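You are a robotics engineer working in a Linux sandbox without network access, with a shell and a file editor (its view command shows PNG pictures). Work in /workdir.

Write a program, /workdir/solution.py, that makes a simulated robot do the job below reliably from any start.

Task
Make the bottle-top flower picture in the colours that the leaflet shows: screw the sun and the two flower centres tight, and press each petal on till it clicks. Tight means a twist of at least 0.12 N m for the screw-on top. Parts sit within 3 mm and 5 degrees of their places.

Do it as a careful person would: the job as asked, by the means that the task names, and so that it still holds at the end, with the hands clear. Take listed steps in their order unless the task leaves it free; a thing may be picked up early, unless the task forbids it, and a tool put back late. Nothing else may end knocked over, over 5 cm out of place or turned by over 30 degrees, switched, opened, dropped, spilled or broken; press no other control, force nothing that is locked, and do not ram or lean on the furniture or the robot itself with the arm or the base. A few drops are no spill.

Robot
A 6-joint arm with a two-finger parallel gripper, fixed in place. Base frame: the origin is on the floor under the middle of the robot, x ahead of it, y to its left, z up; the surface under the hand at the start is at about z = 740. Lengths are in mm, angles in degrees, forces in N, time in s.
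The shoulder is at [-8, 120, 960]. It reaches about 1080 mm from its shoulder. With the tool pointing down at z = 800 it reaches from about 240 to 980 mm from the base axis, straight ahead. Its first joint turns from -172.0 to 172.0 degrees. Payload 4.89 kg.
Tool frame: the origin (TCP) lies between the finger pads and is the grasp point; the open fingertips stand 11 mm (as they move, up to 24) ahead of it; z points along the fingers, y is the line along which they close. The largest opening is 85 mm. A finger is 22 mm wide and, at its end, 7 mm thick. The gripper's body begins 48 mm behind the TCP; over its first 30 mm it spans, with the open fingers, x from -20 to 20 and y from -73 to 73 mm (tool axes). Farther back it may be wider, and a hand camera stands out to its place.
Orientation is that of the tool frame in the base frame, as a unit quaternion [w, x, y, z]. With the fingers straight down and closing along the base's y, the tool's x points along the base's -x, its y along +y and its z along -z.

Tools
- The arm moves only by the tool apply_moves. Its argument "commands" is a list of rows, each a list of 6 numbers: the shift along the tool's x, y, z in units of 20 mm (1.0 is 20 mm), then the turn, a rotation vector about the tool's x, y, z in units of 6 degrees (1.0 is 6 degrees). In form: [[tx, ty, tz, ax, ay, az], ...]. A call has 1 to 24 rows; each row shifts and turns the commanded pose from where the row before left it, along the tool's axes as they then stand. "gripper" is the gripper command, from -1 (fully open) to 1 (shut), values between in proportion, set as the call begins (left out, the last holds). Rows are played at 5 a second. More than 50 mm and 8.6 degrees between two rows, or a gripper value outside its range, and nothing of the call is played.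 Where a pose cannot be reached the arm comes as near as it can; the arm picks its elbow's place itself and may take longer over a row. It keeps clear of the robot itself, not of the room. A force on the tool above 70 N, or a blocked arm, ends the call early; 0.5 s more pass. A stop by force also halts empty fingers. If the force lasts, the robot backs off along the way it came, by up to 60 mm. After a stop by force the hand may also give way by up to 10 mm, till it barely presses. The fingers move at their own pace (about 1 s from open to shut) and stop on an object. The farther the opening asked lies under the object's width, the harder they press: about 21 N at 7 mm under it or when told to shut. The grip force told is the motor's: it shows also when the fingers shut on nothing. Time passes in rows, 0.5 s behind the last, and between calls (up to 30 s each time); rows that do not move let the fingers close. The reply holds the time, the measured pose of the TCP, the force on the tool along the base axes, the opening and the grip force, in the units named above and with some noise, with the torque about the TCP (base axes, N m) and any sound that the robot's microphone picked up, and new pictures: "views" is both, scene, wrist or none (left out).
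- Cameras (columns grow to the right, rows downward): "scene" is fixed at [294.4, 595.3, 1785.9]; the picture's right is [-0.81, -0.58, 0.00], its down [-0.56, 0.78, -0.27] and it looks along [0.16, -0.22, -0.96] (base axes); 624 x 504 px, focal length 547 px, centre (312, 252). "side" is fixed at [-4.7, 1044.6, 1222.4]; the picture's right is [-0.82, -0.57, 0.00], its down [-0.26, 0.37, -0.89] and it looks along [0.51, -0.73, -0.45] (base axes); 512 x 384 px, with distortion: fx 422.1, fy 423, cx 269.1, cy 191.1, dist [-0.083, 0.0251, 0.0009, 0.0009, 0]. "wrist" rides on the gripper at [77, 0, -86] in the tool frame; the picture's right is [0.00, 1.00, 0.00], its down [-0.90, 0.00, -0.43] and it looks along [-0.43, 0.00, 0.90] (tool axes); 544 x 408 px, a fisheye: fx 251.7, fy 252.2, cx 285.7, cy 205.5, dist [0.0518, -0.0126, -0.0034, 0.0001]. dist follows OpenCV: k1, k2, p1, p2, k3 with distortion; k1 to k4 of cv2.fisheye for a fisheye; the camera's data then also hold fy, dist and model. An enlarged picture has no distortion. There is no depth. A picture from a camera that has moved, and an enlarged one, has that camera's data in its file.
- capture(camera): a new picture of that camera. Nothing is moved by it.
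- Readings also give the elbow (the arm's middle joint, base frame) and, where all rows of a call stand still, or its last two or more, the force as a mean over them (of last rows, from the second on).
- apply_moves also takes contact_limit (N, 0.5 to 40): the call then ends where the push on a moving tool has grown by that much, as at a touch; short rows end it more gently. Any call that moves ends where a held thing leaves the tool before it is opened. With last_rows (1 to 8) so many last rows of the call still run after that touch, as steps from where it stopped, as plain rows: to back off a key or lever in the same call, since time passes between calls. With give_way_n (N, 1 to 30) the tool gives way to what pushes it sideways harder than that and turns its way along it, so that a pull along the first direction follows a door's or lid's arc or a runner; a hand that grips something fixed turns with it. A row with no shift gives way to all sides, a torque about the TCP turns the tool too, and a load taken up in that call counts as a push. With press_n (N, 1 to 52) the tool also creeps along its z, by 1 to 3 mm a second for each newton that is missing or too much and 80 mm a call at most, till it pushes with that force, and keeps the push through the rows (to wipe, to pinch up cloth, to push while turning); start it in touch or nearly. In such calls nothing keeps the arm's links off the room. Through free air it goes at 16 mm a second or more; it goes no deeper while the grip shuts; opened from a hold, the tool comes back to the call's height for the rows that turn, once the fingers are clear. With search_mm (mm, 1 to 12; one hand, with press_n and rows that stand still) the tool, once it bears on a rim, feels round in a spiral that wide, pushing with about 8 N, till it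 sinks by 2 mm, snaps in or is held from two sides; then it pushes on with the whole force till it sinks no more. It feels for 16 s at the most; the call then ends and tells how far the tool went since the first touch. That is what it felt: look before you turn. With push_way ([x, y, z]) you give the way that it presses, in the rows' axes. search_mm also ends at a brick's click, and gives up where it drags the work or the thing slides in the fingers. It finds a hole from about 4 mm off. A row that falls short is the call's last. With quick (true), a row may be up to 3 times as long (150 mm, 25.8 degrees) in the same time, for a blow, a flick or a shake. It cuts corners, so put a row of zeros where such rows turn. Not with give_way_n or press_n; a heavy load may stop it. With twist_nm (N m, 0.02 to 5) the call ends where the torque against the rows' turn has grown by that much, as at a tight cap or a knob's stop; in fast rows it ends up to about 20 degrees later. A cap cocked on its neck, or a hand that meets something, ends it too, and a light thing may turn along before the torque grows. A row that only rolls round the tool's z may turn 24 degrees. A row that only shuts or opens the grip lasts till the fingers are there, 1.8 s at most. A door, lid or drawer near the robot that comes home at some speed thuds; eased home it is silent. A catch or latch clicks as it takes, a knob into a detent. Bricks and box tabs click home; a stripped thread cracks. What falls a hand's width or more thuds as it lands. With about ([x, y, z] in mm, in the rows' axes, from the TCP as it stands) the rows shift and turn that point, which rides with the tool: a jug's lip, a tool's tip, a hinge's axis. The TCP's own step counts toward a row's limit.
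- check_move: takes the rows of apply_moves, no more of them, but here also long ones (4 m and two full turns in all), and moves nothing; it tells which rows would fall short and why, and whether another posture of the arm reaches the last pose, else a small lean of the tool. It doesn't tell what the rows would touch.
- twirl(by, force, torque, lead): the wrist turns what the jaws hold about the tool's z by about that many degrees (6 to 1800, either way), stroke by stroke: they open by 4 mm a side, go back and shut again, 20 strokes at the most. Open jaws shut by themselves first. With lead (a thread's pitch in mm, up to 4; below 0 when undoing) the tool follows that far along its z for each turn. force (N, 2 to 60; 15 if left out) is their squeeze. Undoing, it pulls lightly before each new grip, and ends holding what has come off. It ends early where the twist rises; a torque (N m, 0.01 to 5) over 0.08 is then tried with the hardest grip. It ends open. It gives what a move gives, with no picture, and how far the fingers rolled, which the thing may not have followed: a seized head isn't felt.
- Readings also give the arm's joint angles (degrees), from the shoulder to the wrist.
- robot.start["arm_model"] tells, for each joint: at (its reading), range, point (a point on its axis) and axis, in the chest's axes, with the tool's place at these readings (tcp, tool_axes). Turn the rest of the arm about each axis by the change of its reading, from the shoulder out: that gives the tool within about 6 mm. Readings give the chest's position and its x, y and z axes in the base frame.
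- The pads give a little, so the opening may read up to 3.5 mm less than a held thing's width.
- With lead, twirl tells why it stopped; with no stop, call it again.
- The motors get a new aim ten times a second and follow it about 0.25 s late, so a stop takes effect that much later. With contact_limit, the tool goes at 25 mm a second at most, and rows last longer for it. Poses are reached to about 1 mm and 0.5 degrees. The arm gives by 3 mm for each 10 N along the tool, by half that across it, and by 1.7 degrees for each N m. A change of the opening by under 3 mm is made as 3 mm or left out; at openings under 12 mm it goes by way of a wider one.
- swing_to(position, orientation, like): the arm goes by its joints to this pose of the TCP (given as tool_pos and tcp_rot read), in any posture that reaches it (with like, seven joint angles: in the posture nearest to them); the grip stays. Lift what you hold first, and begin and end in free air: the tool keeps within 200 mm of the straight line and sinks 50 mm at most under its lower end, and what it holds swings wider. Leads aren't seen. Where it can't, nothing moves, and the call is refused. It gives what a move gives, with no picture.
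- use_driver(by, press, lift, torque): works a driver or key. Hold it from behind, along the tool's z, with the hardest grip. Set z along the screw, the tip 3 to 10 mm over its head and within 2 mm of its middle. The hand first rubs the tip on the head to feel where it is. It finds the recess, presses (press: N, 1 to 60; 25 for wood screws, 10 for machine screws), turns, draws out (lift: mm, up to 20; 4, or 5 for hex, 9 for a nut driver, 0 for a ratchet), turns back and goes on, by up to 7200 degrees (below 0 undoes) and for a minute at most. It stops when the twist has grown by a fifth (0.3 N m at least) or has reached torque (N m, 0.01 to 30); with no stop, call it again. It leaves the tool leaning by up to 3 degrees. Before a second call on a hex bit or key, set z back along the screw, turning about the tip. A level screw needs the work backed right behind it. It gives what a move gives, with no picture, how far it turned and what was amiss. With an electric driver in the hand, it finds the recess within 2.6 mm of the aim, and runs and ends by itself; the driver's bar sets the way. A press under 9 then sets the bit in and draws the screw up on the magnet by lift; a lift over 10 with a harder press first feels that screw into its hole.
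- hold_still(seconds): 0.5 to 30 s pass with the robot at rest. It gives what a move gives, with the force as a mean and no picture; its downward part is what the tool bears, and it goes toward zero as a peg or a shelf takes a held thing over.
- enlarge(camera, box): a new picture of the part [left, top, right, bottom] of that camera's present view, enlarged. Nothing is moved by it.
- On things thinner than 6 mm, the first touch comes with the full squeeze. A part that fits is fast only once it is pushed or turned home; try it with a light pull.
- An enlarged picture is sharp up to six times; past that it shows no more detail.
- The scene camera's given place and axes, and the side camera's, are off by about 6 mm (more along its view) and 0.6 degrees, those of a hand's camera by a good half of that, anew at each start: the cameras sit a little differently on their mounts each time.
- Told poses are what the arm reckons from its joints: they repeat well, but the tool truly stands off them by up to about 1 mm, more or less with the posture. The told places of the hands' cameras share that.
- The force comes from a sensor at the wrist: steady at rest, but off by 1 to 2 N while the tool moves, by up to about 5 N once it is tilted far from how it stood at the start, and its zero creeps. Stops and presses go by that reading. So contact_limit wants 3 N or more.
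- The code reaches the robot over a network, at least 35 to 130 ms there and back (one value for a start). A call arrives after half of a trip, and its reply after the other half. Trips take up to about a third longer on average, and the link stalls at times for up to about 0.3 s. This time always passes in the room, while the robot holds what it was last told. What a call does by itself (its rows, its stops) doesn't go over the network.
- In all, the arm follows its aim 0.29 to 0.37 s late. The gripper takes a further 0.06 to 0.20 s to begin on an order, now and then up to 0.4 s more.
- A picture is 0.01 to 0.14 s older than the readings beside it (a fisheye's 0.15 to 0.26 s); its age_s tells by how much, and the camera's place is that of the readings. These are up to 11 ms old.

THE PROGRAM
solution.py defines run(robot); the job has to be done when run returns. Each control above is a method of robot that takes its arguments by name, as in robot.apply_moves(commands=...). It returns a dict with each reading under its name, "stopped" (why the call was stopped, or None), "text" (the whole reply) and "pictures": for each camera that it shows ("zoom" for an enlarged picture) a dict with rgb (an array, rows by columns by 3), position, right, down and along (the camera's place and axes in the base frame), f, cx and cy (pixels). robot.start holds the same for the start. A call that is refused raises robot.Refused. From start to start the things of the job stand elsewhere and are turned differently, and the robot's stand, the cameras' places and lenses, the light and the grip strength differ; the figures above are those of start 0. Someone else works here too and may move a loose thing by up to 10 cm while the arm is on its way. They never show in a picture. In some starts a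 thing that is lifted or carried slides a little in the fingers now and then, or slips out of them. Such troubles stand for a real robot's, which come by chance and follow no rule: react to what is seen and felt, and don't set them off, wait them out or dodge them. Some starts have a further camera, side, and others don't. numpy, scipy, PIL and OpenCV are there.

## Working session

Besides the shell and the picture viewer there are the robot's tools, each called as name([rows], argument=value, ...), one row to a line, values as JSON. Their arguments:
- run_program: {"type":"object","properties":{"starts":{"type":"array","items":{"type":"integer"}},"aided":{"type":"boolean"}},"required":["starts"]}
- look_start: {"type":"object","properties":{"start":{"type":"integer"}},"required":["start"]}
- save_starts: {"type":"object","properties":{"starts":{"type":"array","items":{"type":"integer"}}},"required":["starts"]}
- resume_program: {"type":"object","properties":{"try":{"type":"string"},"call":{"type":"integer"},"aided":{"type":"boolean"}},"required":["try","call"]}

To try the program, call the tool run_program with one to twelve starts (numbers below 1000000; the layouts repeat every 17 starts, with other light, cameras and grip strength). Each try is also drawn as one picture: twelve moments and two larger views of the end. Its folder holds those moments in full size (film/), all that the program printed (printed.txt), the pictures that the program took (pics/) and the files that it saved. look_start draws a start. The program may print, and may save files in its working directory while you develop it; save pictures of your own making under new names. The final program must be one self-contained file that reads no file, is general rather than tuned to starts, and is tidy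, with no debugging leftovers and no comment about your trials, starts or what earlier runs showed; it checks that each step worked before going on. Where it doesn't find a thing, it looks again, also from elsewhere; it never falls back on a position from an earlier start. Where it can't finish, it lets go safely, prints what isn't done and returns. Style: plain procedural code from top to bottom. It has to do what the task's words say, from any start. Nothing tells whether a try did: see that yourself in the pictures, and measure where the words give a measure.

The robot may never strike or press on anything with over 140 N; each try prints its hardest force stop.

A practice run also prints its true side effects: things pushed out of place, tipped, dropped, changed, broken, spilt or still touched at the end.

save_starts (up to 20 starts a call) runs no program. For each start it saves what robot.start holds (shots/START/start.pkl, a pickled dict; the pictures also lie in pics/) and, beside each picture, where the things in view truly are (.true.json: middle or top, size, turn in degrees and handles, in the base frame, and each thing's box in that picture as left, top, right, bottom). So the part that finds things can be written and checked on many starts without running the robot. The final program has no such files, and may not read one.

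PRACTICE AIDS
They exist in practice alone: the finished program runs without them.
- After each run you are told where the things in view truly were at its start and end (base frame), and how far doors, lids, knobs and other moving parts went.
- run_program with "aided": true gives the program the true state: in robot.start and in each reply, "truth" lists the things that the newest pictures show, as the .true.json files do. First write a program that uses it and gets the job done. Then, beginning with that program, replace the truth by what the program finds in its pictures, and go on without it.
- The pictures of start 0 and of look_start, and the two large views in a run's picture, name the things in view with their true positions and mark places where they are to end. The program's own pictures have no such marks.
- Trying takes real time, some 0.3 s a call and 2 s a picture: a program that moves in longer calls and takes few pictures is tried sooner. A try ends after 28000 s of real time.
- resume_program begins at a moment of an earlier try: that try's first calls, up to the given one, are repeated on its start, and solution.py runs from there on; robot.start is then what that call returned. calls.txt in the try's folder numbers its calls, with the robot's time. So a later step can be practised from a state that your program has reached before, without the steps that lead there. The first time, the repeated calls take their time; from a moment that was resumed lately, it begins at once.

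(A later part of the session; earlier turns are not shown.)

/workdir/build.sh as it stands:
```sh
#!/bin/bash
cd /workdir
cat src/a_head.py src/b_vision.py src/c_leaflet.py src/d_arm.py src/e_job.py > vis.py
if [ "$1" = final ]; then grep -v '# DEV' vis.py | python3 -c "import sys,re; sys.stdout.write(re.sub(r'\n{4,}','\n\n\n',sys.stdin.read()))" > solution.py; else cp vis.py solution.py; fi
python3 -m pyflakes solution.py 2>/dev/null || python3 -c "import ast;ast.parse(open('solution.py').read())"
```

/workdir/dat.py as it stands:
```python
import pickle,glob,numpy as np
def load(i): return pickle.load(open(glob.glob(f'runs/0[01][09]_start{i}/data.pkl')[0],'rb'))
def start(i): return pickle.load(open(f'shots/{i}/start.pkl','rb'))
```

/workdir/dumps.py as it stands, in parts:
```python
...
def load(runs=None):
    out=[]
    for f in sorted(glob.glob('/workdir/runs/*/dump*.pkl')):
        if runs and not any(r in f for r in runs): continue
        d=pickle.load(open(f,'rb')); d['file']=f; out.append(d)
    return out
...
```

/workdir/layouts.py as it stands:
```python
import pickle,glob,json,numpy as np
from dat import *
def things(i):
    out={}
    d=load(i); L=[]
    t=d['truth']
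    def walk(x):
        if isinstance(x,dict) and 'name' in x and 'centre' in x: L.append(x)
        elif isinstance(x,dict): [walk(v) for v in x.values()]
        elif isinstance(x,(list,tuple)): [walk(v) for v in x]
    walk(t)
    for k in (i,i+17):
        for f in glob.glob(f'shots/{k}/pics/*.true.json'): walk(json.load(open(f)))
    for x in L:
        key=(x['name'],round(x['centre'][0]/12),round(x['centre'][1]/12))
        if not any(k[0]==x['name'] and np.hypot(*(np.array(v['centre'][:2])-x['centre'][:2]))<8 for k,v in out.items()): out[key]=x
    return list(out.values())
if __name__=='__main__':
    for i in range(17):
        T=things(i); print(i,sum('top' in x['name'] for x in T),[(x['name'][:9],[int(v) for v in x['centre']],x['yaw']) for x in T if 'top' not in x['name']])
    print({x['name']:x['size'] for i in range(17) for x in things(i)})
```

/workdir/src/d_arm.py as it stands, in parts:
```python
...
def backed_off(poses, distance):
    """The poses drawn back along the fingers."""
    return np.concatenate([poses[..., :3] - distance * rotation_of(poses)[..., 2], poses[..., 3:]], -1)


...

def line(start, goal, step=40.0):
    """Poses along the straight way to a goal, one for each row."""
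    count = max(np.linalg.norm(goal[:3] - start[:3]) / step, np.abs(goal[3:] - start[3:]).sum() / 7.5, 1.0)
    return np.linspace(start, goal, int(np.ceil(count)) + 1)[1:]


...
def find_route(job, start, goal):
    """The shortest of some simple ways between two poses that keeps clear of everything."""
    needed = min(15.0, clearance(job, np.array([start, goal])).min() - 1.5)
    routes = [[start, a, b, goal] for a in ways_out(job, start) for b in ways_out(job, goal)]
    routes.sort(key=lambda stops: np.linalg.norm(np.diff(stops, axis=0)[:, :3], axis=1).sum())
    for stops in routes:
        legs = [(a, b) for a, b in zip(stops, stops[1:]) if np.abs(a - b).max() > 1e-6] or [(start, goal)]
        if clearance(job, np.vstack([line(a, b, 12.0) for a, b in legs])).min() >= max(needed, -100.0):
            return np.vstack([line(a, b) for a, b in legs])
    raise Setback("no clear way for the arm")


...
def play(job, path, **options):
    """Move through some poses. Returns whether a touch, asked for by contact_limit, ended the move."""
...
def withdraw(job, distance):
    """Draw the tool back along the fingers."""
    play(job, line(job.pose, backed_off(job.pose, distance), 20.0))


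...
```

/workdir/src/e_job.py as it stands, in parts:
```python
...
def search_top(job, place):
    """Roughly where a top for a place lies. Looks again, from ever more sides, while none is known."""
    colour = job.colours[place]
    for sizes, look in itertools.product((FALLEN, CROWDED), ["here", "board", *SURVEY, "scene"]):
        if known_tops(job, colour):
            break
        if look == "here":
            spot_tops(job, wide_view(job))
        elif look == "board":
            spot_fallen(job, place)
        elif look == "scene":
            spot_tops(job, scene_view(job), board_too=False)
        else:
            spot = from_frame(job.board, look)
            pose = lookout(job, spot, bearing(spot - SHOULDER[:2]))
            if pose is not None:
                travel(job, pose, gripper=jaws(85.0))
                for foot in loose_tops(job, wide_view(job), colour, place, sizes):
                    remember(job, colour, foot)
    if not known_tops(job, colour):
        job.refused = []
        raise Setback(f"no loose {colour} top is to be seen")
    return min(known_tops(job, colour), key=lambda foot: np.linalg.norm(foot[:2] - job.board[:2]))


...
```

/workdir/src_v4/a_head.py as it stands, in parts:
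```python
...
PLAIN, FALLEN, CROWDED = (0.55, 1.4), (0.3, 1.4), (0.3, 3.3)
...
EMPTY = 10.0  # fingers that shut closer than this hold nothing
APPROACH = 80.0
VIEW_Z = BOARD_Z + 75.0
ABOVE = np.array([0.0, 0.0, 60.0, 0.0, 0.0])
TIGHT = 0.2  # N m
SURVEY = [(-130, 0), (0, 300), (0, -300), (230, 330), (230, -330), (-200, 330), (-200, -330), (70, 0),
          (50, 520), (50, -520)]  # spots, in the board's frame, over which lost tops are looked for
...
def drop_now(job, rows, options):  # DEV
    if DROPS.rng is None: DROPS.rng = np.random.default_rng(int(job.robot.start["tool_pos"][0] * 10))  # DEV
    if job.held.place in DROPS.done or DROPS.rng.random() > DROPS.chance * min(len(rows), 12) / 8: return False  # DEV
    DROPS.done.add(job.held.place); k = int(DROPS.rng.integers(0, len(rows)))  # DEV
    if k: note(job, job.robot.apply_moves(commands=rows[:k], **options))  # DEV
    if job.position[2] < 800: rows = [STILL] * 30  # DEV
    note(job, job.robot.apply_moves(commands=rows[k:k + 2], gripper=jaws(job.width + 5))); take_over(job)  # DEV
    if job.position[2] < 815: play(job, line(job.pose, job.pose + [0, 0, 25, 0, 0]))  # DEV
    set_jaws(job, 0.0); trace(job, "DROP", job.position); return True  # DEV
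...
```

```bash
cd /workdir && cp -r src src_v5 && python3 - <<'E'
import re
p='src/d_arm.py'; s=open(p).read()
s=s.replace("""            return np.vstack([line(a, b) for a, b in legs])""","""            return np.vstack([line(a, b, CARRY_STEP if job.held else FREE_STEP) for a, b in legs])""")
s=s.replace("def line(start, goal, step=40.0):","def line(start, goal, step):")
open(p,'w').write(s)
p='src/a_head.py'; s=open(p).read()
s=s.replace("APPROACH = 80.0\n","APPROACH = 80.0\nFREE_STEP, CARRY_STEP = 40.0, 20.0  # lengths of a row, with an empty hand and with a top\n")
s=s.replace("line(job.pose, job.pose + [0, 0, 25, 0, 0]))","line(job.pose, job.pose + [0, 0, 25, 0, 0], 40.0))")
open(p,'w').write(s)
p='src/d_arm.py'; s=open(p).read()
s=s.replace("play(job, line(job.pose, backed_off(job.pose, distance), 20.0))","play(job, line(job.pose, backed_off(job.pose, distance), CARRY_STEP))")
open(p,'w').write(s)
p='src/e_job.py'; s=open(p).read()
s=s.replace("""    for sizes, look in itertools.product((FALLEN, CROWDED), ["here", "board", *SURVEY, "scene"]):""","""    for sizes, look in itertools.product((FALLEN, CROWDED), ["here", *SURVEY[:3], "board", *SURVEY[3:], "scene"]):""")
open(p,'w').write(s)
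E
grep -n "line(" src/*.py | cut -c1-160; ./build.sh; cat off.py | head -20
```

```text
src/a_head.py:100:    if job.position[2] < 815: play(job, line(job.pose, job.pose + [0, 0, 25, 0, 0], 40.0))  # DEV
src/d_arm.py:66:def line(start, goal, step):
src/d_arm.py:91:        if clearance(job, np.vstack([line(a, b, 12.0) for a, b in legs])).min() >= max(needed, -100.0):
src/d_arm.py:92:            return np.vstack([line(a, b, CARRY_STEP if job.held else FREE_STEP) for a, b in legs])
src/d_arm.py:219:    return play(job, line(job.pose, goal, 5.0), contact_limit=limit)
src/d_arm.py:224:    play(job, line(job.pose, backed_off(job.pose, distance), CARRY_STEP))
import json,glob,os,re,builtins
_open=builtins.open
src=open('/workdir/vis.py').read().replace('LOG = open("trace.txt", "w")','import sys; LOG = sys.stdout')
exec(compile(src,'vis.py','exec'))
from geo import show
np.set_printoptions(precision=2,suppress=True,linewidth=200)
def raw(f):
    j=json.load(open(f[:-4]+'.json')); j=j.get('camera',j) if isinstance(j.get('camera'),dict) else j
    if j.get('dist') is not None: j['dist']=np.array(j['dist'],float)
    return dict(j,rgb=cv2.imread(f)[...,::-1].copy())
def pics(run,kind='*'): return sorted(glob.glob(f'/workdir/runs/{run}/pics/*_{kind}.png'))
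def setup(run):
    t=open(f'/workdir/runs/{run}/trace.txt').read()
    x=np.array(re.search(r'calibrate \[(.*?)\]',t).group(1).split(),float)
    p=develop(raw(pics(run,'zoom')[0])); white=board_white(p,x[:3])
    m=re.search(r'leaflet \[(.*?)\]',t)
    job=SimpleNamespace(board=x[:3],mount=x[3:],white=white,filled={},leaflet=np.array(m.group(1).split(),float) if m else None,loose=[],refused=[],pose=np.zeros(5))
    job.get=lambda f: remount(develop(raw(f),white),x[3:])
    return job
```

```bash
cd /workdir && diff -r src_v5 src; ./build.sh && wc -l solution.py && python3 -c "import ast;ast.parse(open('solution.py').read());print('ok')"
```

```text
diff -r src_v5/a_head.py src/a_head.py
63a64
> FREE_STEP, CARRY_STEP = 40.0, 20.0  # lengths of a row, with an empty hand and with a top
99c100
<     if job.position[2] < 815: play(job, line(job.pose, job.pose + [0, 0, 25, 0, 0]))  # DEV
---
>     if job.position[2] < 815: play(job, line(job.pose, job.pose + [0, 0, 25, 0, 0], 40.0))  # DEV
diff -r src_v5/d_arm.py src/d_arm.py
66c66
< def line(start, goal, step=40.0):
---
> def line(start, goal, step):
92c92
<             return np.vstack([line(a, b) for a, b in legs])
---
>             return np.vstack([line(a, b, CARRY_STEP if job.held else FREE_STEP) for a, b in legs])
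224c224
<     play(job, line(job.pose, backed_off(job.pose, distance), 20.0))
---
>     play(job, line(job.pose, backed_off(job.pose, distance), CARRY_STEP))
diff -r src_v5/e_job.py src/e_job.py
173c173
<     for sizes, look in itertools.product((FALLEN, CROWDED), ["here", "board", *SURVEY, "scene"]):
---
>     for sizes, look in itertools.product((FALLEN, CROWDED), ["here", *SURVEY[:3], "board", *SURVEY[3:], "scene"]):
1323 solution.py
ok
```

```bash
cd /workdir && ./build.sh final && wc -l solution.py && grep -n -i "dev\b\|trace\|dump\|fault\|truth\|open(\|pickle\|start [0-9]\|trial run\|earlier" solution.py; awk 'length>120' solution.py | wc -l; python3 - <<'E'
import ast,re
src=open('/workdir/solution.py').read(); t=ast.parse(src)
names=[n.name for n in t.body if isinstance(n,(ast.FunctionDef,ast.ClassDef))]
for n in t.body:
    if isinstance(n,ast.Assign):
        for tg in n.targets:
            names+= [e.id for e in ast.walk(tg) if isinstance(e,ast.Name)]
print('unused:',[n for n in names if len(re.findall(r'\b'+n+r'\b',src))<2])
for f in t.body:
    if isinstance(f,ast.FunctionDef):
        used={n.id for n in ast.walk(f) if isinstance(n,ast.Name) and isinstance(n.ctx,ast.Load)}
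        st={n.id for n in ast.walk(f) if isinstance(n,ast.Name) and isinstance(n.ctx,ast.Store)}|{a.arg for a in f.args.args}
        if st-used-{'_'}: print(f.name,st-used-{'_'})
E
sed -n 1,80p solution.py
```

```text
1264 solution.py
0
unused: ['run']
"""Make the bottle-top flower picture that the leaflet shows.

The program finds the board, calibrates the hand camera on its pegs and reads the colours off
the leaflet. It then screws on the sun and the flower centres and presses on the petals, in the
leaflet's order. Lengths are in mm, angles in degrees, forces in N.
"""
import itertools
from types import SimpleNamespace

import cv2
import numpy as np
from scipy.optimize import least_squares
from scipy.spatial.transform import Rotation

# The kit. The board's frame has its origin in the middle, x towards the sky and y to the left.
TABLE_Z = 740.0
BOARD_Z = TABLE_Z + 20.0
BOARD_HALF = np.array([110.0, 170.0])
SUN = np.array([68.2, -127.0])
FLOWERS = np.array([[20.1, 96.5], [-12.0, -38.7]])
PETAL_ANGLES = np.arange(5) * 72.0
PETAL_RING = 42.0 * np.c_[np.cos(np.radians(PETAL_ANGLES)), np.sin(np.radians(PETAL_ANGLES))]
PLACES = np.vstack([SUN, FLOWERS[::-1], FLOWERS[0] + PETAL_RING, FLOWERS[1] + PETAL_RING])
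NECKS = 3  # the first places are threaded necks, the others are pegs
PLACE_NAMES = (["the sun", "the right flower's centre", "the left flower's centre"]
               + ["a left petal"] * 5 + ["a right petal"] * 5)
LEAD = 3.0  # the threads' pitch
PEG_PROFILE = [(12.3, 0.0), (12.3, 7.3), (10.6, 9.0)]  # (radius, height)
TOP_RADIUS = [19.0] + [15.0] * 12
TOP_HEIGHT = [15.0] * NECKS + [12.0] * 10
SEAT_Z = [BOARD_Z + 2.0] * NECKS + [BOARD_Z] * 10  # lower rim of a top that is home
LEAFLET_HALF_WIDTH, LEAFLET_HEIGHT, LEAFLET_DEPTH, LEAFLET_LEAN = 210.0, 265.0, 193.0, 27.0

# Colours after white balance: hue from, hue to, saturation from, saturation to.
COLOURS = {
    "red": (346, 370, 0.42, 1.0), "orange": (11, 31, 0.63, 1.0), "yellow": (39, 58, 0.5, 1.0),
    "blue": (208, 238, 0.38, 1.0), "purple": (243, 280, 0.36, 1.0), "pink": (312, 345, 0.3, 0.85),
    "white": (0, 360, 0.0, 0.13), "wood": (23, 40, 0.26, 0.63), "table": (125, 168, 0.17, 0.48),
}
TOP_COLOURS = ["orange", "white", "yellow", "pink", "purple", "blue", "red"]
# Sizes that a patch may have, as shares of an upright top: also for a fallen one, and for tops that touch.
PLAIN, FALLEN, CROWDED = (0.55, 1.4), (0.3, 1.4), (0.3, 3.3)

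# The arm. HAND lists balls (x, y, z, radius) in the tool's frame that enclose fingers, body and camera.
SHOULDER = np.array([60.0, 0.0, 960.0])
ARM_REACH, ROLL_LIMIT, BASE_RADIUS = (150.0, 812.0), 166.0, 100.0
WRIST_ASIDE, WRIST_LINK, TOOL_LENGTH = 134.0, 100.0, 242.0
FINGER_LENGTH, FINGER_HALF_WIDTH, FINGER_THICKNESS = 24.0, 11.0, 8.0
FINGER_BALLS = 10
HAND = np.array([(0, side * y, z, r) for side in (1, -1)
                 for y, z, r in ((20, 12, 14), (24, -10, 15), (37, -29, 17), (45, -51, 17), (53, -73, 17))]
                + [(0, 0, -60, 30), (0, 0, -100, 40), (0, 0, -140, 42), (0, 0, -180, 42), (0, 0, -242, 52),
                   (0, 0, -275, 50), (84, 0, -100, 27), (55, 0, -130, 25), (-36, 0, -120, 24)], float)
STILL = [0.0] * 6

# The way of working.
PITCHES = np.arange(-27.0, 61.0, 3.0)  # leans of the tool that keep the hand clear of the table
GRIP_ANGLES = np.array(list(itertools.product(np.arange(-180.0, 180.0, 3.0), PITCHES)))
UPRIGHT = GRIP_ANGLES[GRIP_ANGLES[:, 1] == 0]
TIP_RISE = [7.0] * NECKS + [3.0] * 10  # how far a held top stands out under the fingertips
PLAY = 4.0  # room between an open finger and its top
EMPTY = 10.0  # fingers that shut closer than this hold nothing
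APPROACH = 80.0
FREE_STEP, CARRY_STEP = 40.0, 20.0  # lengths of a row, with an empty hand and with a top
VIEW_Z = BOARD_Z + 75.0
ABOVE = np.array([0.0, 0.0, 60.0, 0.0, 0.0])
TIGHT = 0.2  # N m
SURVEY = [(-130, 0), (0, 300), (0, -300), (230, 330), (230, -330), (-200, 330), (-200, -330), (70, 0),
          (50, 520), (50, -520)]  # spots, in the board's frame, over which lost tops are looked for


class Setback(Exception):
    """A step didn't go as planned and has to be begun anew."""


# ---------------------------------------------------------------- geometry and cameras

def turn(vector):
    return Rotation.from_rotvec(vector, degrees=True).as_matrix()
```

```bash
cd /workdir && python3 - <<'E'
import pickle,glob,numpy as np
from layouts import things
for f in sorted(glob.glob('shots/*/start.pkl'),key=lambda f:int(f.split('/')[1])):
    i=int(f.split('/')[1]); s=pickle.load(open(f,'rb'))
    b=[t for t in things(i%17) if t['name']=='picture board'][0]
    print(i,s['arm_model']['point'][0],[s[k] for k in s if 'chest' in k and 'pos' in k],s['tool_pos'],b['centre'],list(s['pictures']))
E
```

```text
0 [60.0, 0.0, 0.0] [[-0.0, -0.0, 960.0]] [324.8, 306.6, 994.2] [598.0, 350.0, 757.0] ['scene', 'wrist', 'side']
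1 [60.0, 0.0, 0.0] [[-0.1, -0.1, 960.1]] [554.6, 76.5, 1036.6] [698.0, 250.0, 757.0] ['scene', 'wrist', 'side']
2 [60.0, 0.0, 0.0] [[-0.0, 0.2, 960.1]] [360.0, 337.6, 1028.3] [698.0, 350.0, 757.0] ['scene', 'wrist', 'side']
3 [60.0, 0.0, 0.0] [[0.0, 0.0, 960.0]] [500.6, 125.9, 1075.0] [598.0, 350.0, 757.0] ['scene', 'wrist', 'side']
4 [60.0, 0.0, 0.0] [[0.0, -0.1, 960.0]] [197.5, 588.9, 1009.9] [648.0, 350.0, 757.0] ['scene', 'wrist', 'side']
5 [60.0, 0.0, 0.0] [[-0.1, 0.2, 959.9]] [177.5, 593.8, 989.7] [648.0, 300.0, 757.0] ['scene', 'wrist', 'side']
6 [60.0, 0.0, 0.0] [[0.0, 0.0, 960.1]] [573.6, 90.2, 996.1] [598.0, 250.0, 757.0] ['scene', 'wrist', 'side']
7 [60.0, 0.0, 0.0] [[-0.1, -0.0, 959.9]] [259.5, 377.7, 1018.0] [598.0, 300.0, 757.0] ['scene', 'wrist', 'side']
8 [60.0, 0.0, 0.0] [[-0.0, -0.1, 960.0]] [478.2, 207.2, 1062.3] [598.0, 400.0, 757.0] ['scene', 'wrist', 'side']
9 [60.0, 0.0, 0.0] [[-0.1, -0.0, 960.0]] [227.6, 388.8, 1054.9] [598.0, 250.0, 757.0] ['scene', 'wrist', 'side']
10 [60.0, 0.0, 0.0] [[-0.0, 0.1, 959.8]] [291.5, 518.1, 1006.6] [598.0, 300.0, 757.0] ['scene', 'wrist', 'side']
11 [60.0, 0.0, 0.0] [[0.0, -0.0, 960.1]] [534.7, -151.6, 1037.8] [698.0, -200.0, 757.0] ['scene', 'wrist', 'side']
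12 [60.0, 0.0, 0.0] [[0.1, -0.0, 960.0]] [278.8, 335.6, 1029.0] [598.0, 350.0, 757.0] ['scene', 'wrist', 'side']
13 [60.0, 0.0, 0.0] [[0.0, 0.1, 960.1]] [521.3, -125.9, 1038.9] [494.0, -494.0, 757.0] ['scene', 'wrist', 'side']
14 [60.0, 0.0, 0.0] [[0.0, -0.0, 959.9]] [507.3, 222.2, 1017.4] [648.0, 350.0, 757.0] ['scene', 'wrist', 'side']
15 [60.0, 0.0, 0.0] [[-0.0, -0.0, 959.9]] [557.7, 64.1, 991.0] [598.0, 350.0, 757.0] ['scene', 'wrist', 'side']
16 [60.0, 0.0, 0.0] [[-0.1, 0.1, 959.9]] [560.7, -0.0, 1075.2] [748.0, -50.0, 757.0] ['scene', 'wrist', 'side']
17 [60.0, 0.0, 0.0] [[0.0, 0.0, 960.0]] [409.3, 343.3, 1051.6] [598.0, 350.0, 757.0] ['scene', 'wrist', 'side']
18 [60.0, 0.0, 0.0] [[0.1, 0.2, 960.0]] [173.5, 546.8, 1069.2] [698.0, 250.0, 757.0] ['scene', 'wrist', 'side']
19 [60.0, 0.0, 0.0] [[-0.1, 0.1, 960.0]] [604.7, 23.5, 1065.9] [698.0, 350.0, 757.0] ['scene', 'wrist', 'side']
20 [60.0, 0.0, 0.0] [[-0.1, -0.2, 960.3]] [480.7, 374.8, 1005.6] [598.0, 350.0, 757.0] ['scene', 'wrist', 'side']
21 [60.0, 0.0, 0.0] [[-0.1, -0.0, 960.1]] [451.0, -9.7, 1008.1] [648.0, 350.0, 757.0] ['scene', 'wrist', 'side']
22 [60.0, 0.0, 0.0] [[0.1, -0.0, 959.9]] [360.5, 241.1, 1014.5] [648.0, 300.0, 757.0] ['scene', 'wrist', 'side']
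23 [60.0, 0.0, 0.0] [[0.1, -0.1, 960.0]] [323.4, 404.3, 1028.4] [598.0, 250.0, 757.0] ['scene', 'wrist', 'side']
24 [60.0, 0.0, 0.0] [[0.1, 0.0, 959.9]] [212.7, 562.6, 986.6] [598.0, 300.0, 757.0] ['scene', 'wrist', 'side']
25 [60.0, 0.0, 0.0] [[0.0, -0.0, 959.9]] [478.5, 308.7, 1018.2] [598.0, 400.0, 757.0] ['scene', 'wrist', 'side']
26 [60.0, 0.0, 0.0] [[0.1, 0.1, 959.8]] [308.0, 425.3, 1063.3] [598.0, 250.0, 757.0] ['scene', 'wrist', 'side']
27 [60.0, 0.0, 0.0] [[0.0, 0.0, 960.1]] [280.8, 578.6, 1025.3] [598.0, 300.0, 757.0] ['scene', 'wrist', 'side']
28 [60.0, 0.0, 0.0] [[-0.0, 0.1, 960.0]] [448.0, 192.5, 1032.6] [698.0, -200.0, 757.0] ['scene', 'wrist', 'side']
29 [60.0, 0.0, 0.0] [[-0.2, -0.3, 960.0]] [300.8, 556.0, 1002.1] [598.0, 350.0, 757.0] ['scene', 'wrist', 'side']
30 [60.0, 0.0, 0.0] [[-0.1, 0.1, 960.0]] [294.9, -531.9, 1076.9] [494.0, -494.0, 757.0] ['scene', 'wrist', 'side']
31 [60.0, 0.0, 0.0] [[-0.1, -0.1, 960.1]] [256.4, 466.8, 1049.0] [648.0, 350.0, 757.0] ['scene', 'wrist', 'side']
32 [60.0, 0.0, 0.0] [[-0.1, -0.1, 960.0]] [560.8, -7.2, 1083.3] [598.0, 350.0, 757.0] ['scene', 'wrist', 'side']
33 [60.0, 0.0, 0.0] [[0.1, 0.1, 959.9]] [346.5, 418.4, 1029.8] [748.0, -50.0, 757.0] ['scene', 'wrist', 'side']
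```

run_program(starts=[71,72,73,74,75,76,77,78,79,80,81,82])

```text
start 71: the program ran to its end; ended at 609 s after 285 calls; force stops 0; side effects: none; picture: runs/028_start71/film.png
truly, at the start (base frame, mm): screw-on top middle [439.0, 347.0, 747.0], turned -91.0 degrees; screw-on top middle [742.0, 92.0, 747.0], turned -180.0 degrees; screw-on top middle [864.0, 41.0, 747.0], turned 147.0 degrees; press-on top middle [662.0, 714.0, 746.0], turned 149.0 degrees; press-on top middle [693.0, -4.0, 746.0], turned -58.0 degrees; press-on top middle [588.0, 717.0, 746.0], turned 35.0 degrees; press-on top middle [419.0, 509.0, 746.0], turned -94.0 degrees; press-on top middle [390.0, 208.0, 746.0], turned -131.0 degrees; press-on top middle [384.0, 385.0, 746.0], turned -78.0 degrees; press-on top middle [580.0, 110.0, 746.0], turned 50.0 degrees; press-on top middle [547.0, 49.0, 746.0], turned -100.0 degrees; press-on top middle [584.0, 578.0, 746.0], turned -157.0 degrees; press-on top middle [455.0, 632.0, 746.0], turned -125.0 degrees; picture board middle [598.0, 350.0, 757.0], turned -90.0 degrees
truly, at the end (base frame, mm): screw-on top middle [620.0, 442.0, 770.0], turned 83.0 degrees; screw-on top middle [582.0, 308.0, 770.0], turned -29.0 degrees; screw-on top middle [658.0, 217.0, 770.0], turned -9.0 degrees; press-on top middle [585.0, 418.0, 766.0], turned 134.0 degrees; press-on top middle [632.0, 401.0, 766.0], turned -81.0 degrees; press-on top middle [587.0, 468.0, 766.0], turned -10.0 degrees; press-on top middle [662.0, 440.0, 766.0], turned -109.0 degrees; press-on top middle [635.0, 481.0, 766.0], turned -113.0 degrees; press-on top middle [624.0, 306.0, 766.0], turned -105.0 degrees; press-on top middle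 [597.0, 348.0, 766.0], turned 83.0 degrees; press-on top middle [547.0, 285.0, 766.0], turned -82.0 degrees; press-on top middle [550.0, 334.0, 766.0], turned 168.0 degrees; press-on top middle [594.0, 268.0, 766.0], turned -105.0 degrees; picture board middle [596.0, 348.0, 757.0], turned -93.0 degrees; flower picture leaflet middle [852.0, 344.0, 873.0], turned -91.0 degrees
The leaflet shows: orange, white, yellow, purple, pink, purple, purple, pink, red, blue, red, red, blue
Done: all tops are fitted.

start 72: the program ran to its end; ended at 621 s after 289 calls; force stops 0; side effects: none; picture: runs/028_start72/film.png
truly, at the start (base frame, mm): screw-on top middle [488.0, 637.0, 747.0], turned -21.0 degrees; screw-on top middle [875.0, 52.0, 747.0], turned 96.0 degrees; screw-on top middle [683.0, 97.0, 747.0], turned 9.0 degrees; press-on top middle [428.0, 437.0, 746.0], turned 112.0 degrees; press-on top middle [585.0, 21.0, 746.0], turned 91.0 degrees; press-on top middle [728.0, 608.0, 746.0], turned -176.0 degrees; press-on top middle [496.0, 570.0, 746.0], turned 49.0 degrees; press-on top middle [605.0, 81.0, 746.0], turned -20.0 degrees; press-on top middle [570.0, 578.0, 746.0], turned 166.0 degrees; press-on top middle [698.0, -68.0, 746.0], turned 13.0 degrees; press-on top middle [721.0, 14.0, 746.0], turned 121.0 degrees; press-on top middle [600.0, 641.0, 746.0], turned 32.0 degrees; press-on top middle [888.0, 609.0, 746.0], turned -22.0 degrees
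truly, at the end (base frame, mm): screw-on top middle [669.0, 445.0, 770.0], turned 145.0 degrees; screw-on top middle [637.0, 310.0, 770.0], turned -32.0 degrees; screw-on top middle [716.0, 222.0, 770.0], turned -156.0 degrees; press-on top middle [711.0, 445.0, 766.0], turned 100.0 degrees; press-on top middle [682.0, 405.0, 766.0], turned 70.0 degrees; press-on top middle [635.0, 420.0, 766.0], turned -170.0 degrees; press-on top middle [635.0, 470.0, 766.0], turned 10.0 degrees; press-on top middle [682.0, 485.0, 767.0], turned 20.0 degrees; press-on top middle [679.0, 310.0, 766.0], turned 142.0 degrees; press-on top middle [650.0, 350.0, 766.0], turned 64.0 degrees; press-on top middle [603.0, 285.0, 766.0], turned 142.0 degrees; press-on top middle [603.0, 335.0, 766.0], turned -4.0 degrees; press-on top middle [649.0, 270.0, 766.0], turned 5.0 degrees; picture board middle [649.0, 350.0, 757.0], turned -90.0 degrees; flower picture leaflet middle [913.0, 344.0, 873.0], turned -86.0 degrees
The leaflet shows: orange, white, yellow, purple, pink, purple, purple, pink, red, blue, red, red, blue
Done: all tops are fitted.

start 73: the program ran to its end; ended at 581 s after 270 calls; force stops 0; side effects: none; picture: runs/028_start73/film.png
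truly, at the start (base frame, mm): screw-on top middle [719.0, 567.0, 747.0], turned -135.0 degrees; screw-on top middle [536.0, 85.0, 747.0], turned -38.0 degrees; screw-on top middle [894.0, 23.0, 747.0], turned -70.0 degrees; press-on top middle [484.0, 299.0, 746.0], turned 64.0 degrees; press-on top middle [730.0, -9.0, 746.0], turned 130.0 degrees; press-on top middle [431.0, 297.0, 746.0], turned -94.0 degrees; press-on top middle [473.0, 358.0, 746.0], turned -17.0 degrees; press-on top middle [667.0, 15.0, 746.0], turned 117.0 degrees; press-on top middle [612.0, 538.0, 746.0], turned 27.0 degrees; press-on top middle [691.0, 88.0, 746.0], turned 7.0 degrees; press-on top middle [475.0, 87.0, 746.0], turned -104.0 degrees; press-on top middle [390.0, 460.0, 746.0], turned 21.0 degrees; press-on top middle [534.0, 603.0, 746.0], turned 68.0 degrees
truly, at the end (base frame, mm): screw-on top middle [668.0, 395.0, 770.0], turned 34.0 degrees; screw-on top middle [636.0, 260.0, 770.0], turned -128.0 degrees; screw-on top middle [716.0, 172.0, 770.0], turned 71.0 degrees; press-on top middle [710.0, 395.0, 766.0], turned 64.0 degrees; press-on top middle [681.0, 355.0, 766.0], turned 108.0 degrees; press-on top middle [634.0, 370.0, 766.0], turned -103.0 degrees; press-on top middle [634.0, 420.0, 766.0], turned -42.0 degrees; press-on top middle [681.0, 435.0, 766.0], turned 162.0 degrees; press-on top middle [678.0, 260.0, 766.0], turned 5.0 degrees; press-on top middle [649.0, 300.0, 766.0], turned 43.0 degrees; press-on top middle [602.0, 285.0, 766.0], turned -95.0 degrees; press-on top middle [602.0, 235.0, 766.0], turned -6.0 degrees; press-on top middle [649.0, 220.0, 766.0], turned 94.0 degrees; picture board middle [648.0, 300.0, 757.0], turned -90.0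 degrees; flower picture leaflet middle [917.0, 300.0, 873.0], turned -90.0 degrees
The leaflet shows: orange, white, yellow, purple, pink, purple, purple, pink, red, blue, red, red, blue
Done: all tops are fitted.

start 74: the program ran to its end; ended at 592 s after 268 calls; force stops 0; side effects: none; picture: runs/028_start74/film.png
truly, at the start (base frame, mm): screw-on top middle [644.0, 594.0, 747.0], turned -170.0 degrees; screw-on top middle [716.0, -12.0, 747.0], turned 7.0 degrees; screw-on top middle [414.0, 157.0, 747.0], turned 2.0 degrees; press-on top middle [793.0, 513.0, 746.0], turned -39.0 degrees; press-on top middle [740.0, -64.0, 746.0], turned -113.0 degrees; press-on top middle [501.0, 586.0, 746.0], turned 147.0 degrees; press-on top middle [533.0, 506.0, 746.0], turned -49.0 degrees; press-on top middle [563.0, -21.0, 746.0], turned 46.0 degrees; press-on top middle [428.0, 421.0, 746.0], turned 2.0 degrees; press-on top middle [646.0, -43.0, 746.0], turned -162.0 degrees; press-on top middle [451.0, -106.0, 746.0], turned -45.0 degrees; press-on top middle [322.0, 520.0, 746.0], turned 50.0 degrees; press-on top middle [375.0, 273.0, 746.0], turned -96.0 degrees; spindle gear middle [528.0, 660.0, 769.0], turned -90.0 degrees
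truly, at the end (base frame, mm): screw-on top middle [617.0, 344.0, 770.0], turned -1.0 degrees; screw-on top middle [585.0, 209.0, 770.0], turned -136.0 degrees; screw-on top middle [665.0, 121.0, 770.0], turned -175.0 degrees; press-on top middle [583.0, 369.0, 766.0], turned -108.0 degrees; press-on top middle [630.0, 304.0, 766.0], turned -131.0 degrees; press-on top middle [583.0, 320.0, 766.0], turned 144.0 degrees; press-on top middle [659.0, 344.0, 766.0], turned -67.0 degrees; press-on top middle [630.0, 384.0, 766.0], turned 97.0 degrees; press-on top middle [627.0, 209.0, 766.0], turned -22.0 degrees; press-on top middle [598.0, 169.0, 766.0], turned -178.0 degrees; press-on top middle [551.0, 234.0, 766.0], turned -8.0 degrees; press-on top middle [551.0, 185.0, 766.0], turned 7.0 degrees; press-on top middle [598.0, 249.0, 766.0], turned -12.0 degrees; picture board middle [597.0, 249.0, 757.0], turned -90.0 degrees; flower picture leaflet middle [850.0, 248.0, 873.0], turned -91.0 degrees
The leaflet shows: orange, white, yellow, purple, pink, purple, purple, pink, red, blue, red, red, blue
Done: all tops are fitted.

start 75: the program ran to its end; ended at 597 s after 291 calls; force stops 0; side effects: none; picture: runs/028_start75/film.png
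truly, at the start (base frame, mm): screw-on top middle [755.0, 508.0, 747.0], turned 109.0 degrees; screw-on top middle [306.0, 179.0, 747.0], turned 30.0 degrees; screw-on top middle [754.0, -78.0, 747.0], turned -122.0 degrees; press-on top middle [560.0, 616.0, 746.0], turned -170.0 degrees; press-on top middle [568.0, 66.0, 746.0], turned -133.0 degrees; press-on top middle [612.0, 700.0, 746.0], turned -7.0 degrees; press-on top middle [678.0, 535.0, 746.0], turned -95.0 degrees; press-on top middle [623.0, -10.0, 746.0], turned 172.0 degrees; press-on top middle [790.0, 656.0, 746.0], turned -83.0 degrees; press-on top middle [639.0, 80.0, 746.0], turned -155.0 degrees; press-on top middle [515.0, -105.0, 746.0], turned -159.0 degrees; press-on top middle [480.0, 527.0, 746.0], turned -17.0 degrees; press-on top middle [625.0, 539.0, 746.0], turned 155.0 degrees; picture board middle [598.0, 300.0, 757.0], turned -90.0 degrees; flower picture leaflet middle [850.0, 246.0, 873.0], turned -98.0 degrees
truly, at the end (base frame, mm): screw-on top middle [620.0, 395.0, 770.0], turned -89.0 degrees; screw-on top middle [584.0, 260.0, 770.0], turned -134.0 degrees; screw-on top middle [662.0, 171.0, 770.0], turned 88.0 degrees; press-on top middle [586.0, 420.0, 766.0], turned 154.0 degrees; press-on top middle [633.0, 434.0, 766.0], turned -94.0 degrees; press-on top middle [585.0, 371.0, 766.0], turned -13.0 degrees; press-on top middle [661.0, 394.0, 766.0], turned -101.0 degrees; press-on top middle [631.0, 354.0, 766.0], turned 154.0 degrees; press-on top middle [551.0, 286.0, 766.0], turned -125.0 degrees; press-on top middle [598.0, 300.0, 766.0], turned -116.0 degrees; press-on top middle [550.0, 237.0, 766.0], turned -117.0 degrees; press-on top middle [626.0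, 259.0, 766.0], turned -44.0 degrees; press-on top middle [596.0, 220.0, 766.0], turned 89.0 degrees; picture board middle [597.0, 300.0, 757.0], turned -91.0 degrees; flower picture leaflet middle [850.0, 246.0, 873.0], turned -98.0 degrees
The leaflet shows: orange, white, yellow, purple, pink, purple, purple, pink, red, blue, red, red, blue
Setback: the yellow top has been moved
Done: all tops are fitted.

start 76: the program ran to its end; ended at 635 s after 301 calls; force stops 0; side effects: none; picture: runs/028_start76/film.png
truly, at the start (base frame, mm): screw-on top middle [599.0, 709.0, 747.0], turned 0.0 degrees; screw-on top middle [444.0, 133.0, 747.0], turned -162.0 degrees; screw-on top middle [671.0, 120.0, 747.0], turned 100.0 degrees; press-on top middle [512.0, 712.0, 746.0], turned -114.0 degrees; press-on top middle [399.0, 318.0, 746.0], turned 99.0 degrees; press-on top middle [809.0, 708.0, 746.0], turned -61.0 degrees; press-on top middle [426.0, 591.0, 746.0], turned 20.0 degrees; press-on top middle [698.0, 184.0, 746.0], turned -11.0 degrees; press-on top middle [369.0, 591.0, 746.0], turned -175.0 degrees; press-on top middle [509.0, 179.0, 746.0], turned 78.0 degrees; press-on top middle [607.0, 92.0, 746.0], turned -119.0 degrees; press-on top middle [426.0, 399.0, 746.0], turned -165.0 degrees; press-on top middle [434.0, 511.0, 746.0], turned 94.0 degrees
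truly, at the end (base frame, mm): screw-on top middle [620.0, 494.0, 770.0], turned 177.0 degrees; screw-on top middle [583.0, 360.0, 770.0], turned 42.0 degrees; screw-on top middle [660.0, 269.0, 770.0], turned -64.0 degrees; press-on top middle [587.0, 520.0, 766.0], turned -162.0 degrees; press-on top middle [634.0, 533.0, 766.0], turned 105.0 degrees; press-on top middle [585.0, 470.0, 766.0], turned 167.0 degrees; press-on top middle [662.0, 493.0, 766.0], turned 5.0 degrees; press-on top middle [631.0, 454.0, 766.0], turned 49.0 degrees; press-on top middle [550.0, 386.0, 766.0], turned 134.0 degrees; press-on top middle [595.0, 320.0, 766.0], turned 36.0 degrees; press-on top middle [549.0, 336.0, 766.0], turned -87.0 degrees; press-on top middle [625.0, 359.0, 766.0], turned -178.0 degrees; press-on top middle [598.0, 400.0, 766.0], turned 81.0 degrees; picture board middle [597.0, 400.0, 757.0], turned -92.0 degrees; flower picture leaflet middle [877.0, 349.0, 873.0], turned -91.0 degrees
The leaflet shows: orange, white, yellow, purple, pink, purple, purple, pink, red, blue, red, red, blue
Setback: the top has slid in the fingers
Done: all tops are fitted.

start 77: the program ran to its end; ended at 643 s after 292 calls; force stops 0; side effects: none; picture: runs/028_start77/film.png
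truly, at the start (base frame, mm): screw-on top middle [650.0, 527.0, 747.0], turned 3.0 degrees; screw-on top middle [509.0, -69.0, 747.0], turned 57.0 degrees; screw-on top middle [414.0, -80.0, 747.0], turned 55.0 degrees; press-on top middle [794.0, 462.0, 746.0], turned 101.0 degrees; press-on top middle [529.0, -5.0, 746.0], turned 73.0 degrees; press-on top middle [356.0, 513.0, 746.0], turned -50.0 degrees; press-on top middle [475.0, 496.0, 746.0], turned 125.0 degrees; press-on top middle [576.0, -73.0, 746.0], turned 122.0 degrees; press-on top middle [444.0, 212.0, 746.0], turned -11.0 degrees; press-on top middle [726.0, -67.0, 746.0], turned 42.0 degrees; press-on top middle [809.0, -51.0, 746.0], turned 18.0 degrees; press-on top middle [448.0, 423.0, 746.0], turned 118.0 degrees; press-on top middle [546.0, 545.0, 746.0], turned -111.0 degrees; spindle gear middle [528.0, 660.0, 769.0], turned -90.0 degrees
truly, at the end (base frame, mm): screw-on top middle [618.0, 345.0, 770.0], turned 175.0 degrees; screw-on top middle [586.0, 210.0, 770.0], turned -75.0 degrees; screw-on top middle [666.0, 122.0, 770.0], turned -115.0 degrees; press-on top middle [584.0, 320.0, 766.0], turned 86.0 degrees; press-on top middle [631.0, 385.0, 766.0], turned 120.0 degrees; press-on top middle [584.0, 369.0, 766.0], turned -95.0 degrees; press-on top middle [660.0, 345.0, 766.0], turned 107.0 degrees; press-on top middle [631.0, 305.0, 766.0], turned 110.0 degrees; press-on top middle [628.0, 210.0, 766.0], turned -14.0 degrees; press-on top middle [599.0, 170.0, 766.0], turned 27.0 degrees; press-on top middle [552.0, 185.0, 766.0], turned 81.0 degrees; press-on top middle [552.0, 234.0, 766.0], turned 88.0 degrees; press-on top middle [599.0, 250.0, 766.0], turned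 -114.0 degrees; picture board middle [598.0, 250.0, 757.0], turned -90.0 degrees; flower picture leaflet middle [828.0, 215.0, 873.0], turned -88.0 degrees
The leaflet shows: orange, white, yellow, purple, pink, purple, purple, pink, red, blue, red, red, blue
Setback: the orange top has been moved
Done: all tops are fitted.

start 78: the program ran to its end; ended at 576 s after 270 calls; force stops 0; side effects: none; picture: runs/028_start78/film.png
truly, at the start (base frame, mm): screw-on top middle [655.0, 580.0, 747.0], turned -88.0 degrees; screw-on top middle [543.0, -115.0, 747.0], turned -48.0 degrees; screw-on top middle [456.0, -18.0, 747.0], turned 89.0 degrees; press-on top middle [591.0, 556.0, 746.0], turned -102.0 degrees; press-on top middle [745.0, 62.0, 746.0], turned -7.0 degrees; press-on top middle [743.0, 569.0, 746.0], turned -121.0 degrees; press-on top middle [741.0, 322.0, 746.0], turned -100.0 degrees; press-on top middle [656.0, -76.0, 746.0], turned 2.0 degrees; press-on top middle [673.0, 657.0, 746.0], turned 65.0 degrees; press-on top middle [607.0, -25.0, 746.0], turned 169.0 degrees; press-on top middle [499.0, 71.0, 746.0], turned -83.0 degrees; press-on top middle [524.0, 517.0, 746.0], turned 113.0 degrees; press-on top middle [454.0, 533.0, 746.0], turned 76.0 degrees; picture board middle [598.0, 300.0, 757.0], turned -90.0 degrees; flower picture leaflet middle [873.0, 317.0, 873.0], turned -92.0 degrees
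truly, at the end (base frame, mm): screw-on top middle [618.0, 395.0, 770.0], turned 83.0 degrees; screw-on top middle [585.0, 261.0, 770.0], turned -179.0 degrees; screw-on top middle [665.0, 172.0, 769.0], turned -68.0 degrees; press-on top middle [584.0, 420.0, 766.0], turned -135.0 degrees; press-on top middle [631.0, 435.0, 766.0], turned 32.0 degrees; press-on top middle [584.0, 371.0, 766.0], turned -130.0 degrees; press-on top middle [660.0, 395.0, 766.0], turned -89.0 degrees; press-on top middle [631.0, 355.0, 766.0], turned -12.0 degrees; press-on top middle [551.0, 236.0, 766.0], turned 38.0 degrees; press-on top middle [598.0, 221.0, 766.0], turned 152.0 degrees; press-on top middle [551.0, 285.0, 766.0], turned -68.0 degrees; press-on top middle [627.0, 260.0, 766.0], turned 89.0 degrees; press-on top middle [598.0, 300.0, 766.0], turned 67.0 degrees; picture board middle [597.0, 300.0, 757.0], turned -90.0 degrees; flower picture leaflet middle [873.0, 317.0, 873.0], turned -92.0 degrees
The leaflet shows: orange, white, yellow, purple, pink, purple, purple, pink, red, blue, red, red, blue
Done: all tops are fitted.

start 79: the program ran to its end; ended at 850 s after 405 calls; force stops 0; side effects: none; picture: runs/028_start79/film.png
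truly, at the start (base frame, mm): screw-on top middle [884.0, 70.0, 747.0], turned -68.0 degrees; screw-on top middle [641.0, -431.0, 747.0], turned 26.0 degrees; screw-on top middle [823.0, -476.0, 747.0], turned 66.0 degrees; press-on top middle [935.0, 127.0, 746.0], turned 63.0 degrees; press-on top middle [595.0, -523.0, 746.0], turned 50.0 degrees; press-on top middle [466.0, -207.0, 746.0], turned -43.0 degrees; press-on top middle [527.0, 54.0, 746.0], turned 76.0 degrees; press-on top middle [694.0, -502.0, 746.0], turned -69.0 degrees; press-on top middle [721.0, 192.0, 746.0], turned -43.0 degrees; press-on top middle [708.0, -594.0, 746.0], turned -108.0 degrees; press-on top middle [514.0, -319.0, 746.0], turned 35.0 degrees; press-on top middle [724.0, 79.0, 746.0], turned -139.0 degrees; press-on top middle [616.0, 14.0, 746.0], turned 121.0 degrees; picture board middle [698.0, -200.0, 757.0], turned -90.0 degrees
truly, at the end (base frame, mm): screw-on top middle [717.0, -105.0, 770.0], turned 134.0 degrees; screw-on top middle [686.0, -240.0, 770.0], turned -128.0 degrees; screw-on top middle [766.0, -328.0, 770.0], turned -109.0 degrees; press-on top middle [683.0, -130.0, 766.0], turned 59.0 degrees; press-on top middle [730.0, -145.0, 766.0], turned 70.0 degrees; press-on top middle [759.0, -105.0, 766.0], turned -85.0 degrees; press-on top middle [683.0, -80.0, 766.0], turned 70.0 degrees; press-on top middle [730.0, -65.0, 766.0], turned -111.0 degrees; press-on top middle [652.0, -265.0, 766.0], turned -48.0 degrees; press-on top middle [699.0, -280.0, 766.0], turned -91.0 degrees; press-on top middle [728.0, -240.0, 766.0], turned 53.0 degrees; press-on top middle [652.0, -216.0, 766.0], turned -167.0 degrees; press-on top middle [698.0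, -200.0, 766.0], turned 64.0 degrees; picture board middle [697.0, -200.0, 757.0], turned -90.0 degrees; flower picture leaflet middle [973.0, -216.0, 873.0], turned -93.0 degrees
The leaflet shows: orange, white, yellow, purple, pink, purple, purple, pink, red, blue, red, red, blue
Setback: the top has slipped out of the fingers
Setback: no white top lies where one seemed to be
Setback: no loose white top lies where one seemed to be
Setback: the top is out of reach
Setback: no loose white top lies where one seemed to be
Setback: the top has slipped out of the fingers
Setback: the top has slipped out of the fingers
Done: all tops are fitted.

start 80: the program ran to its end; ended at 614 s after 304 calls; force stops 0; side effects: none; picture: runs/028_start80/film.png
truly, at the start (base frame, mm): screw-on top middle [444.0, 393.0, 747.0], turned 23.0 degrees; screw-on top middle [728.0, 105.0, 747.0], turned -84.0 degrees; screw-on top middle [664.0, 120.0, 747.0], turned 161.0 degrees; press-on top middle [758.0, 625.0, 746.0], turned -150.0 degrees; press-on top middle [437.0, 293.0, 746.0], turned -65.0 degrees; press-on top middle [645.0, 650.0, 746.0], turned -100.0 degrees; press-on top middle [600.0, 598.0, 746.0], turned 11.0 degrees; press-on top middle [803.0, 68.0, 746.0], turned 177.0 degrees; press-on top middle [444.0, 582.0, 746.0], turned 67.0 degrees; press-on top middle [346.0, 226.0, 746.0], turned -104.0 degrees; press-on top middle [565.0, -16.0, 746.0], turned -97.0 degrees; press-on top middle [725.0, 694.0, 746.0], turned -72.0 degrees; press-on top middle [603.0, 740.0, 746.0], turned 124.0 degrees; picture board middle [598.0, 350.0, 757.0], turned -90.0 degrees; flower picture leaflet middle [847.0, 350.0, 873.0], turned -91.0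 degrees
truly, at the end (base frame, mm): screw-on top middle [618.0, 446.0, 770.0], turned -163.0 degrees; screw-on top middle [585.0, 311.0, 770.0], turned 81.0 degrees; screw-on top middle [665.0, 223.0, 769.0], turned -13.0 degrees; press-on top middle [584.0, 421.0, 766.0], turned -153.0 degrees; press-on top middle [631.0, 486.0, 766.0], turned -53.0 degrees; press-on top middle [584.0, 471.0, 766.0], turned -136.0 degrees; press-on top middle [660.0, 446.0, 766.0], turned -1.0 degrees; press-on top middle [631.0, 406.0, 766.0], turned -156.0 degrees; press-on top middle [627.0, 311.0, 766.0], turned 40.0 degrees; press-on top middle [598.0, 351.0, 766.0], turned -89.0 degrees; press-on top middle [551.0, 336.0, 766.0], turned -78.0 degrees; press-on top middle [551.0, 286.0, 766.0], turned -93.0 degrees; press-on top middle [598.0, 271.0, 766.0], turned 149.0 degrees; picture board middle [597.0, 351.0, 757.0], turned -90.0 degrees; flower picture leaflet middle [847.0, 350.0, 873.0], turned -91.0 degrees
The leaflet shows: orange, white, yellow, purple, pink, purple, purple, pink, red, blue, red, red, blue
Setback: the blue top has been moved
Done: all tops are fitted.

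start 81: the program ran to its end; ended at 580 s after 271 calls; force stops 0; side effects: none; picture: runs/028_start81/film.png
truly, at the start (base frame, mm): screw-on top middle [676.0, -306.0, 747.0], turned -56.0 degrees; screw-on top middle [207.0, -621.0, 747.0], turned 10.0 degrees; screw-on top middle [274.0, -583.0, 747.0], turned -87.0 degrees; press-on top middle [861.0, -347.0, 746.0], turned -18.0 degrees; press-on top middle [150.0, -526.0, 746.0], turned 81.0 degrees; press-on top middle [489.0, -271.0, 746.0], turned 73.0 degrees; press-on top middle [536.0, -170.0, 746.0], turned 71.0 degrees; press-on top middle [262.0, -847.0, 746.0], turned -38.0 degrees; press-on top middle [640.0, -114.0, 746.0], turned -2.0 degrees; press-on top middle [345.0, -763.0, 746.0], turned -73.0 degrees; press-on top middle [286.0, -468.0, 746.0], turned 22.0 degrees; press-on top middle [345.0, -380.0, 746.0], turned 59.0 degrees; press-on top middle [630.0, -217.0, 746.0], turned -105.0 degrees; picture board middle [494.0, -494.0, 757.0], turned -135.0 degrees
truly, at the end (base frame, mm): screw-on top middle [575.0, -441.0, 770.0], turned 107.0 degrees; screw-on top middle [456.0, -514.0, 770.0], turned -143.0 degrees; screw-on top middle [450.0, -633.0, 770.0], turned 110.0 degrees; press-on top middle [533.0, -435.0, 766.0], turned -33.0 degrees; press-on top middle [612.0, -422.0, 766.0], turned 59.0 degrees; press-on top middle [604.0, -471.0, 766.0], turned 71.0 degrees; press-on top middle [568.0, -400.0, 766.0], turned 59.0 degrees; press-on top middle [556.0, -479.0, 766.0], turned -32.0 degrees; press-on top middle [415.0, -507.0, 766.0], turned -26.0 degrees; press-on top middle [494.0, -495.0, 766.0], turned -109.0 degrees; press-on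 top middle [450.0, -472.0, 766.0], turned 39.0 degrees; press-on top middle [486.0, -544.0, 766.0], turned 65.0 degrees; press-on top middle [437.0, -551.0, 766.0], turned -150.0 degrees; picture board middle [493.0, -494.0, 757.0], turned -135.0 degrees; flower picture leaflet middle [693.0, -649.0, 873.0], turned -138.0 degrees
The leaflet shows: orange, white, yellow, purple, pink, purple, purple, pink, red, blue, red, red, blue
Done: all tops are fitted.

start 82: the program ran to its end; ended at 776 s after 376 calls; force stops 0; side effects: none; picture: runs/028_start82/film.png
truly, at the start (base frame, mm): screw-on top middle [787.0, 582.0, 747.0], turned -141.0 degrees; screw-on top middle [581.0, -21.0, 747.0], turned 43.0 degrees; screw-on top middle [625.0, 107.0, 747.0], turned 9.0 degrees; press-on top middle [657.0, 619.0, 746.0], turned -67.0 degrees; press-on top middle [474.0, 219.0, 746.0], turned 162.0 degrees; press-on top middle [733.0, 657.0, 746.0], turned 125.0 degrees; press-on top middle [730.0, 586.0, 746.0], turned 131.0 degrees; press-on top middle [696.0, 25.0, 746.0], turned 10.0 degrees; press-on top middle [577.0, 621.0, 746.0], turned -57.0 degrees; press-on top middle [504.0, 111.0, 746.0], turned -154.0 degrees; press-on top middle [372.0, 129.0, 746.0], turned -153.0 degrees; press-on top middle [630.0, 678.0, 746.0], turned 2.0 degrees; press-on top middle [429.0, 438.0, 746.0], turned 162.0 degrees; picture board middle [648.0, 350.0, 757.0], turned -90.0 degrees
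truly, at the end (base frame, mm): screw-on top middle [659.0, 444.0, 770.0], turned 29.0 degrees; screw-on top middle [629.0, 308.0, 770.0], turned 56.0 degrees; screw-on top middle [711.0, 222.0, 770.0], turned -152.0 degrees; press-on top middle [624.0, 468.0, 766.0], turned -100.0 degrees; press-on top middle [671.0, 484.0, 766.0], turned -177.0 degrees; press-on top middle [625.0, 419.0, 766.0], turned 119.0 degrees; press-on top middle [701.0, 445.0, 766.0], turned 125.0 degrees; press-on top middle [672.0, 404.0, 766.0], turned -14.0 degrees; press-on top middle [671.0, 309.0, 766.0], turned -81.0 degrees; press-on top middle [643.0, 269.0, 766.0], turned 176.0 degrees; press-on top middle [596.0, 283.0, 766.0], turned -145.0 degrees; press-on top middle [595.0, 332.0, 766.0], turned 5.0 degrees; press-on top middle [641.0, 348.0, 766.0], turned 159.0 degrees; picture board middle [640.0, 348.0, 757.0], turned -89.0 degrees; flower picture leaflet middle [931.0, 376.0, 873.0], turned -90.0 degrees
The leaflet shows: orange, white, yellow, purple, pink, purple, purple, pink, red, blue, red, red, blue
Setback: the top has slipped out of the fingers
Setback: the top didn't go onto its neck
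Done: all tops are fitted.
```

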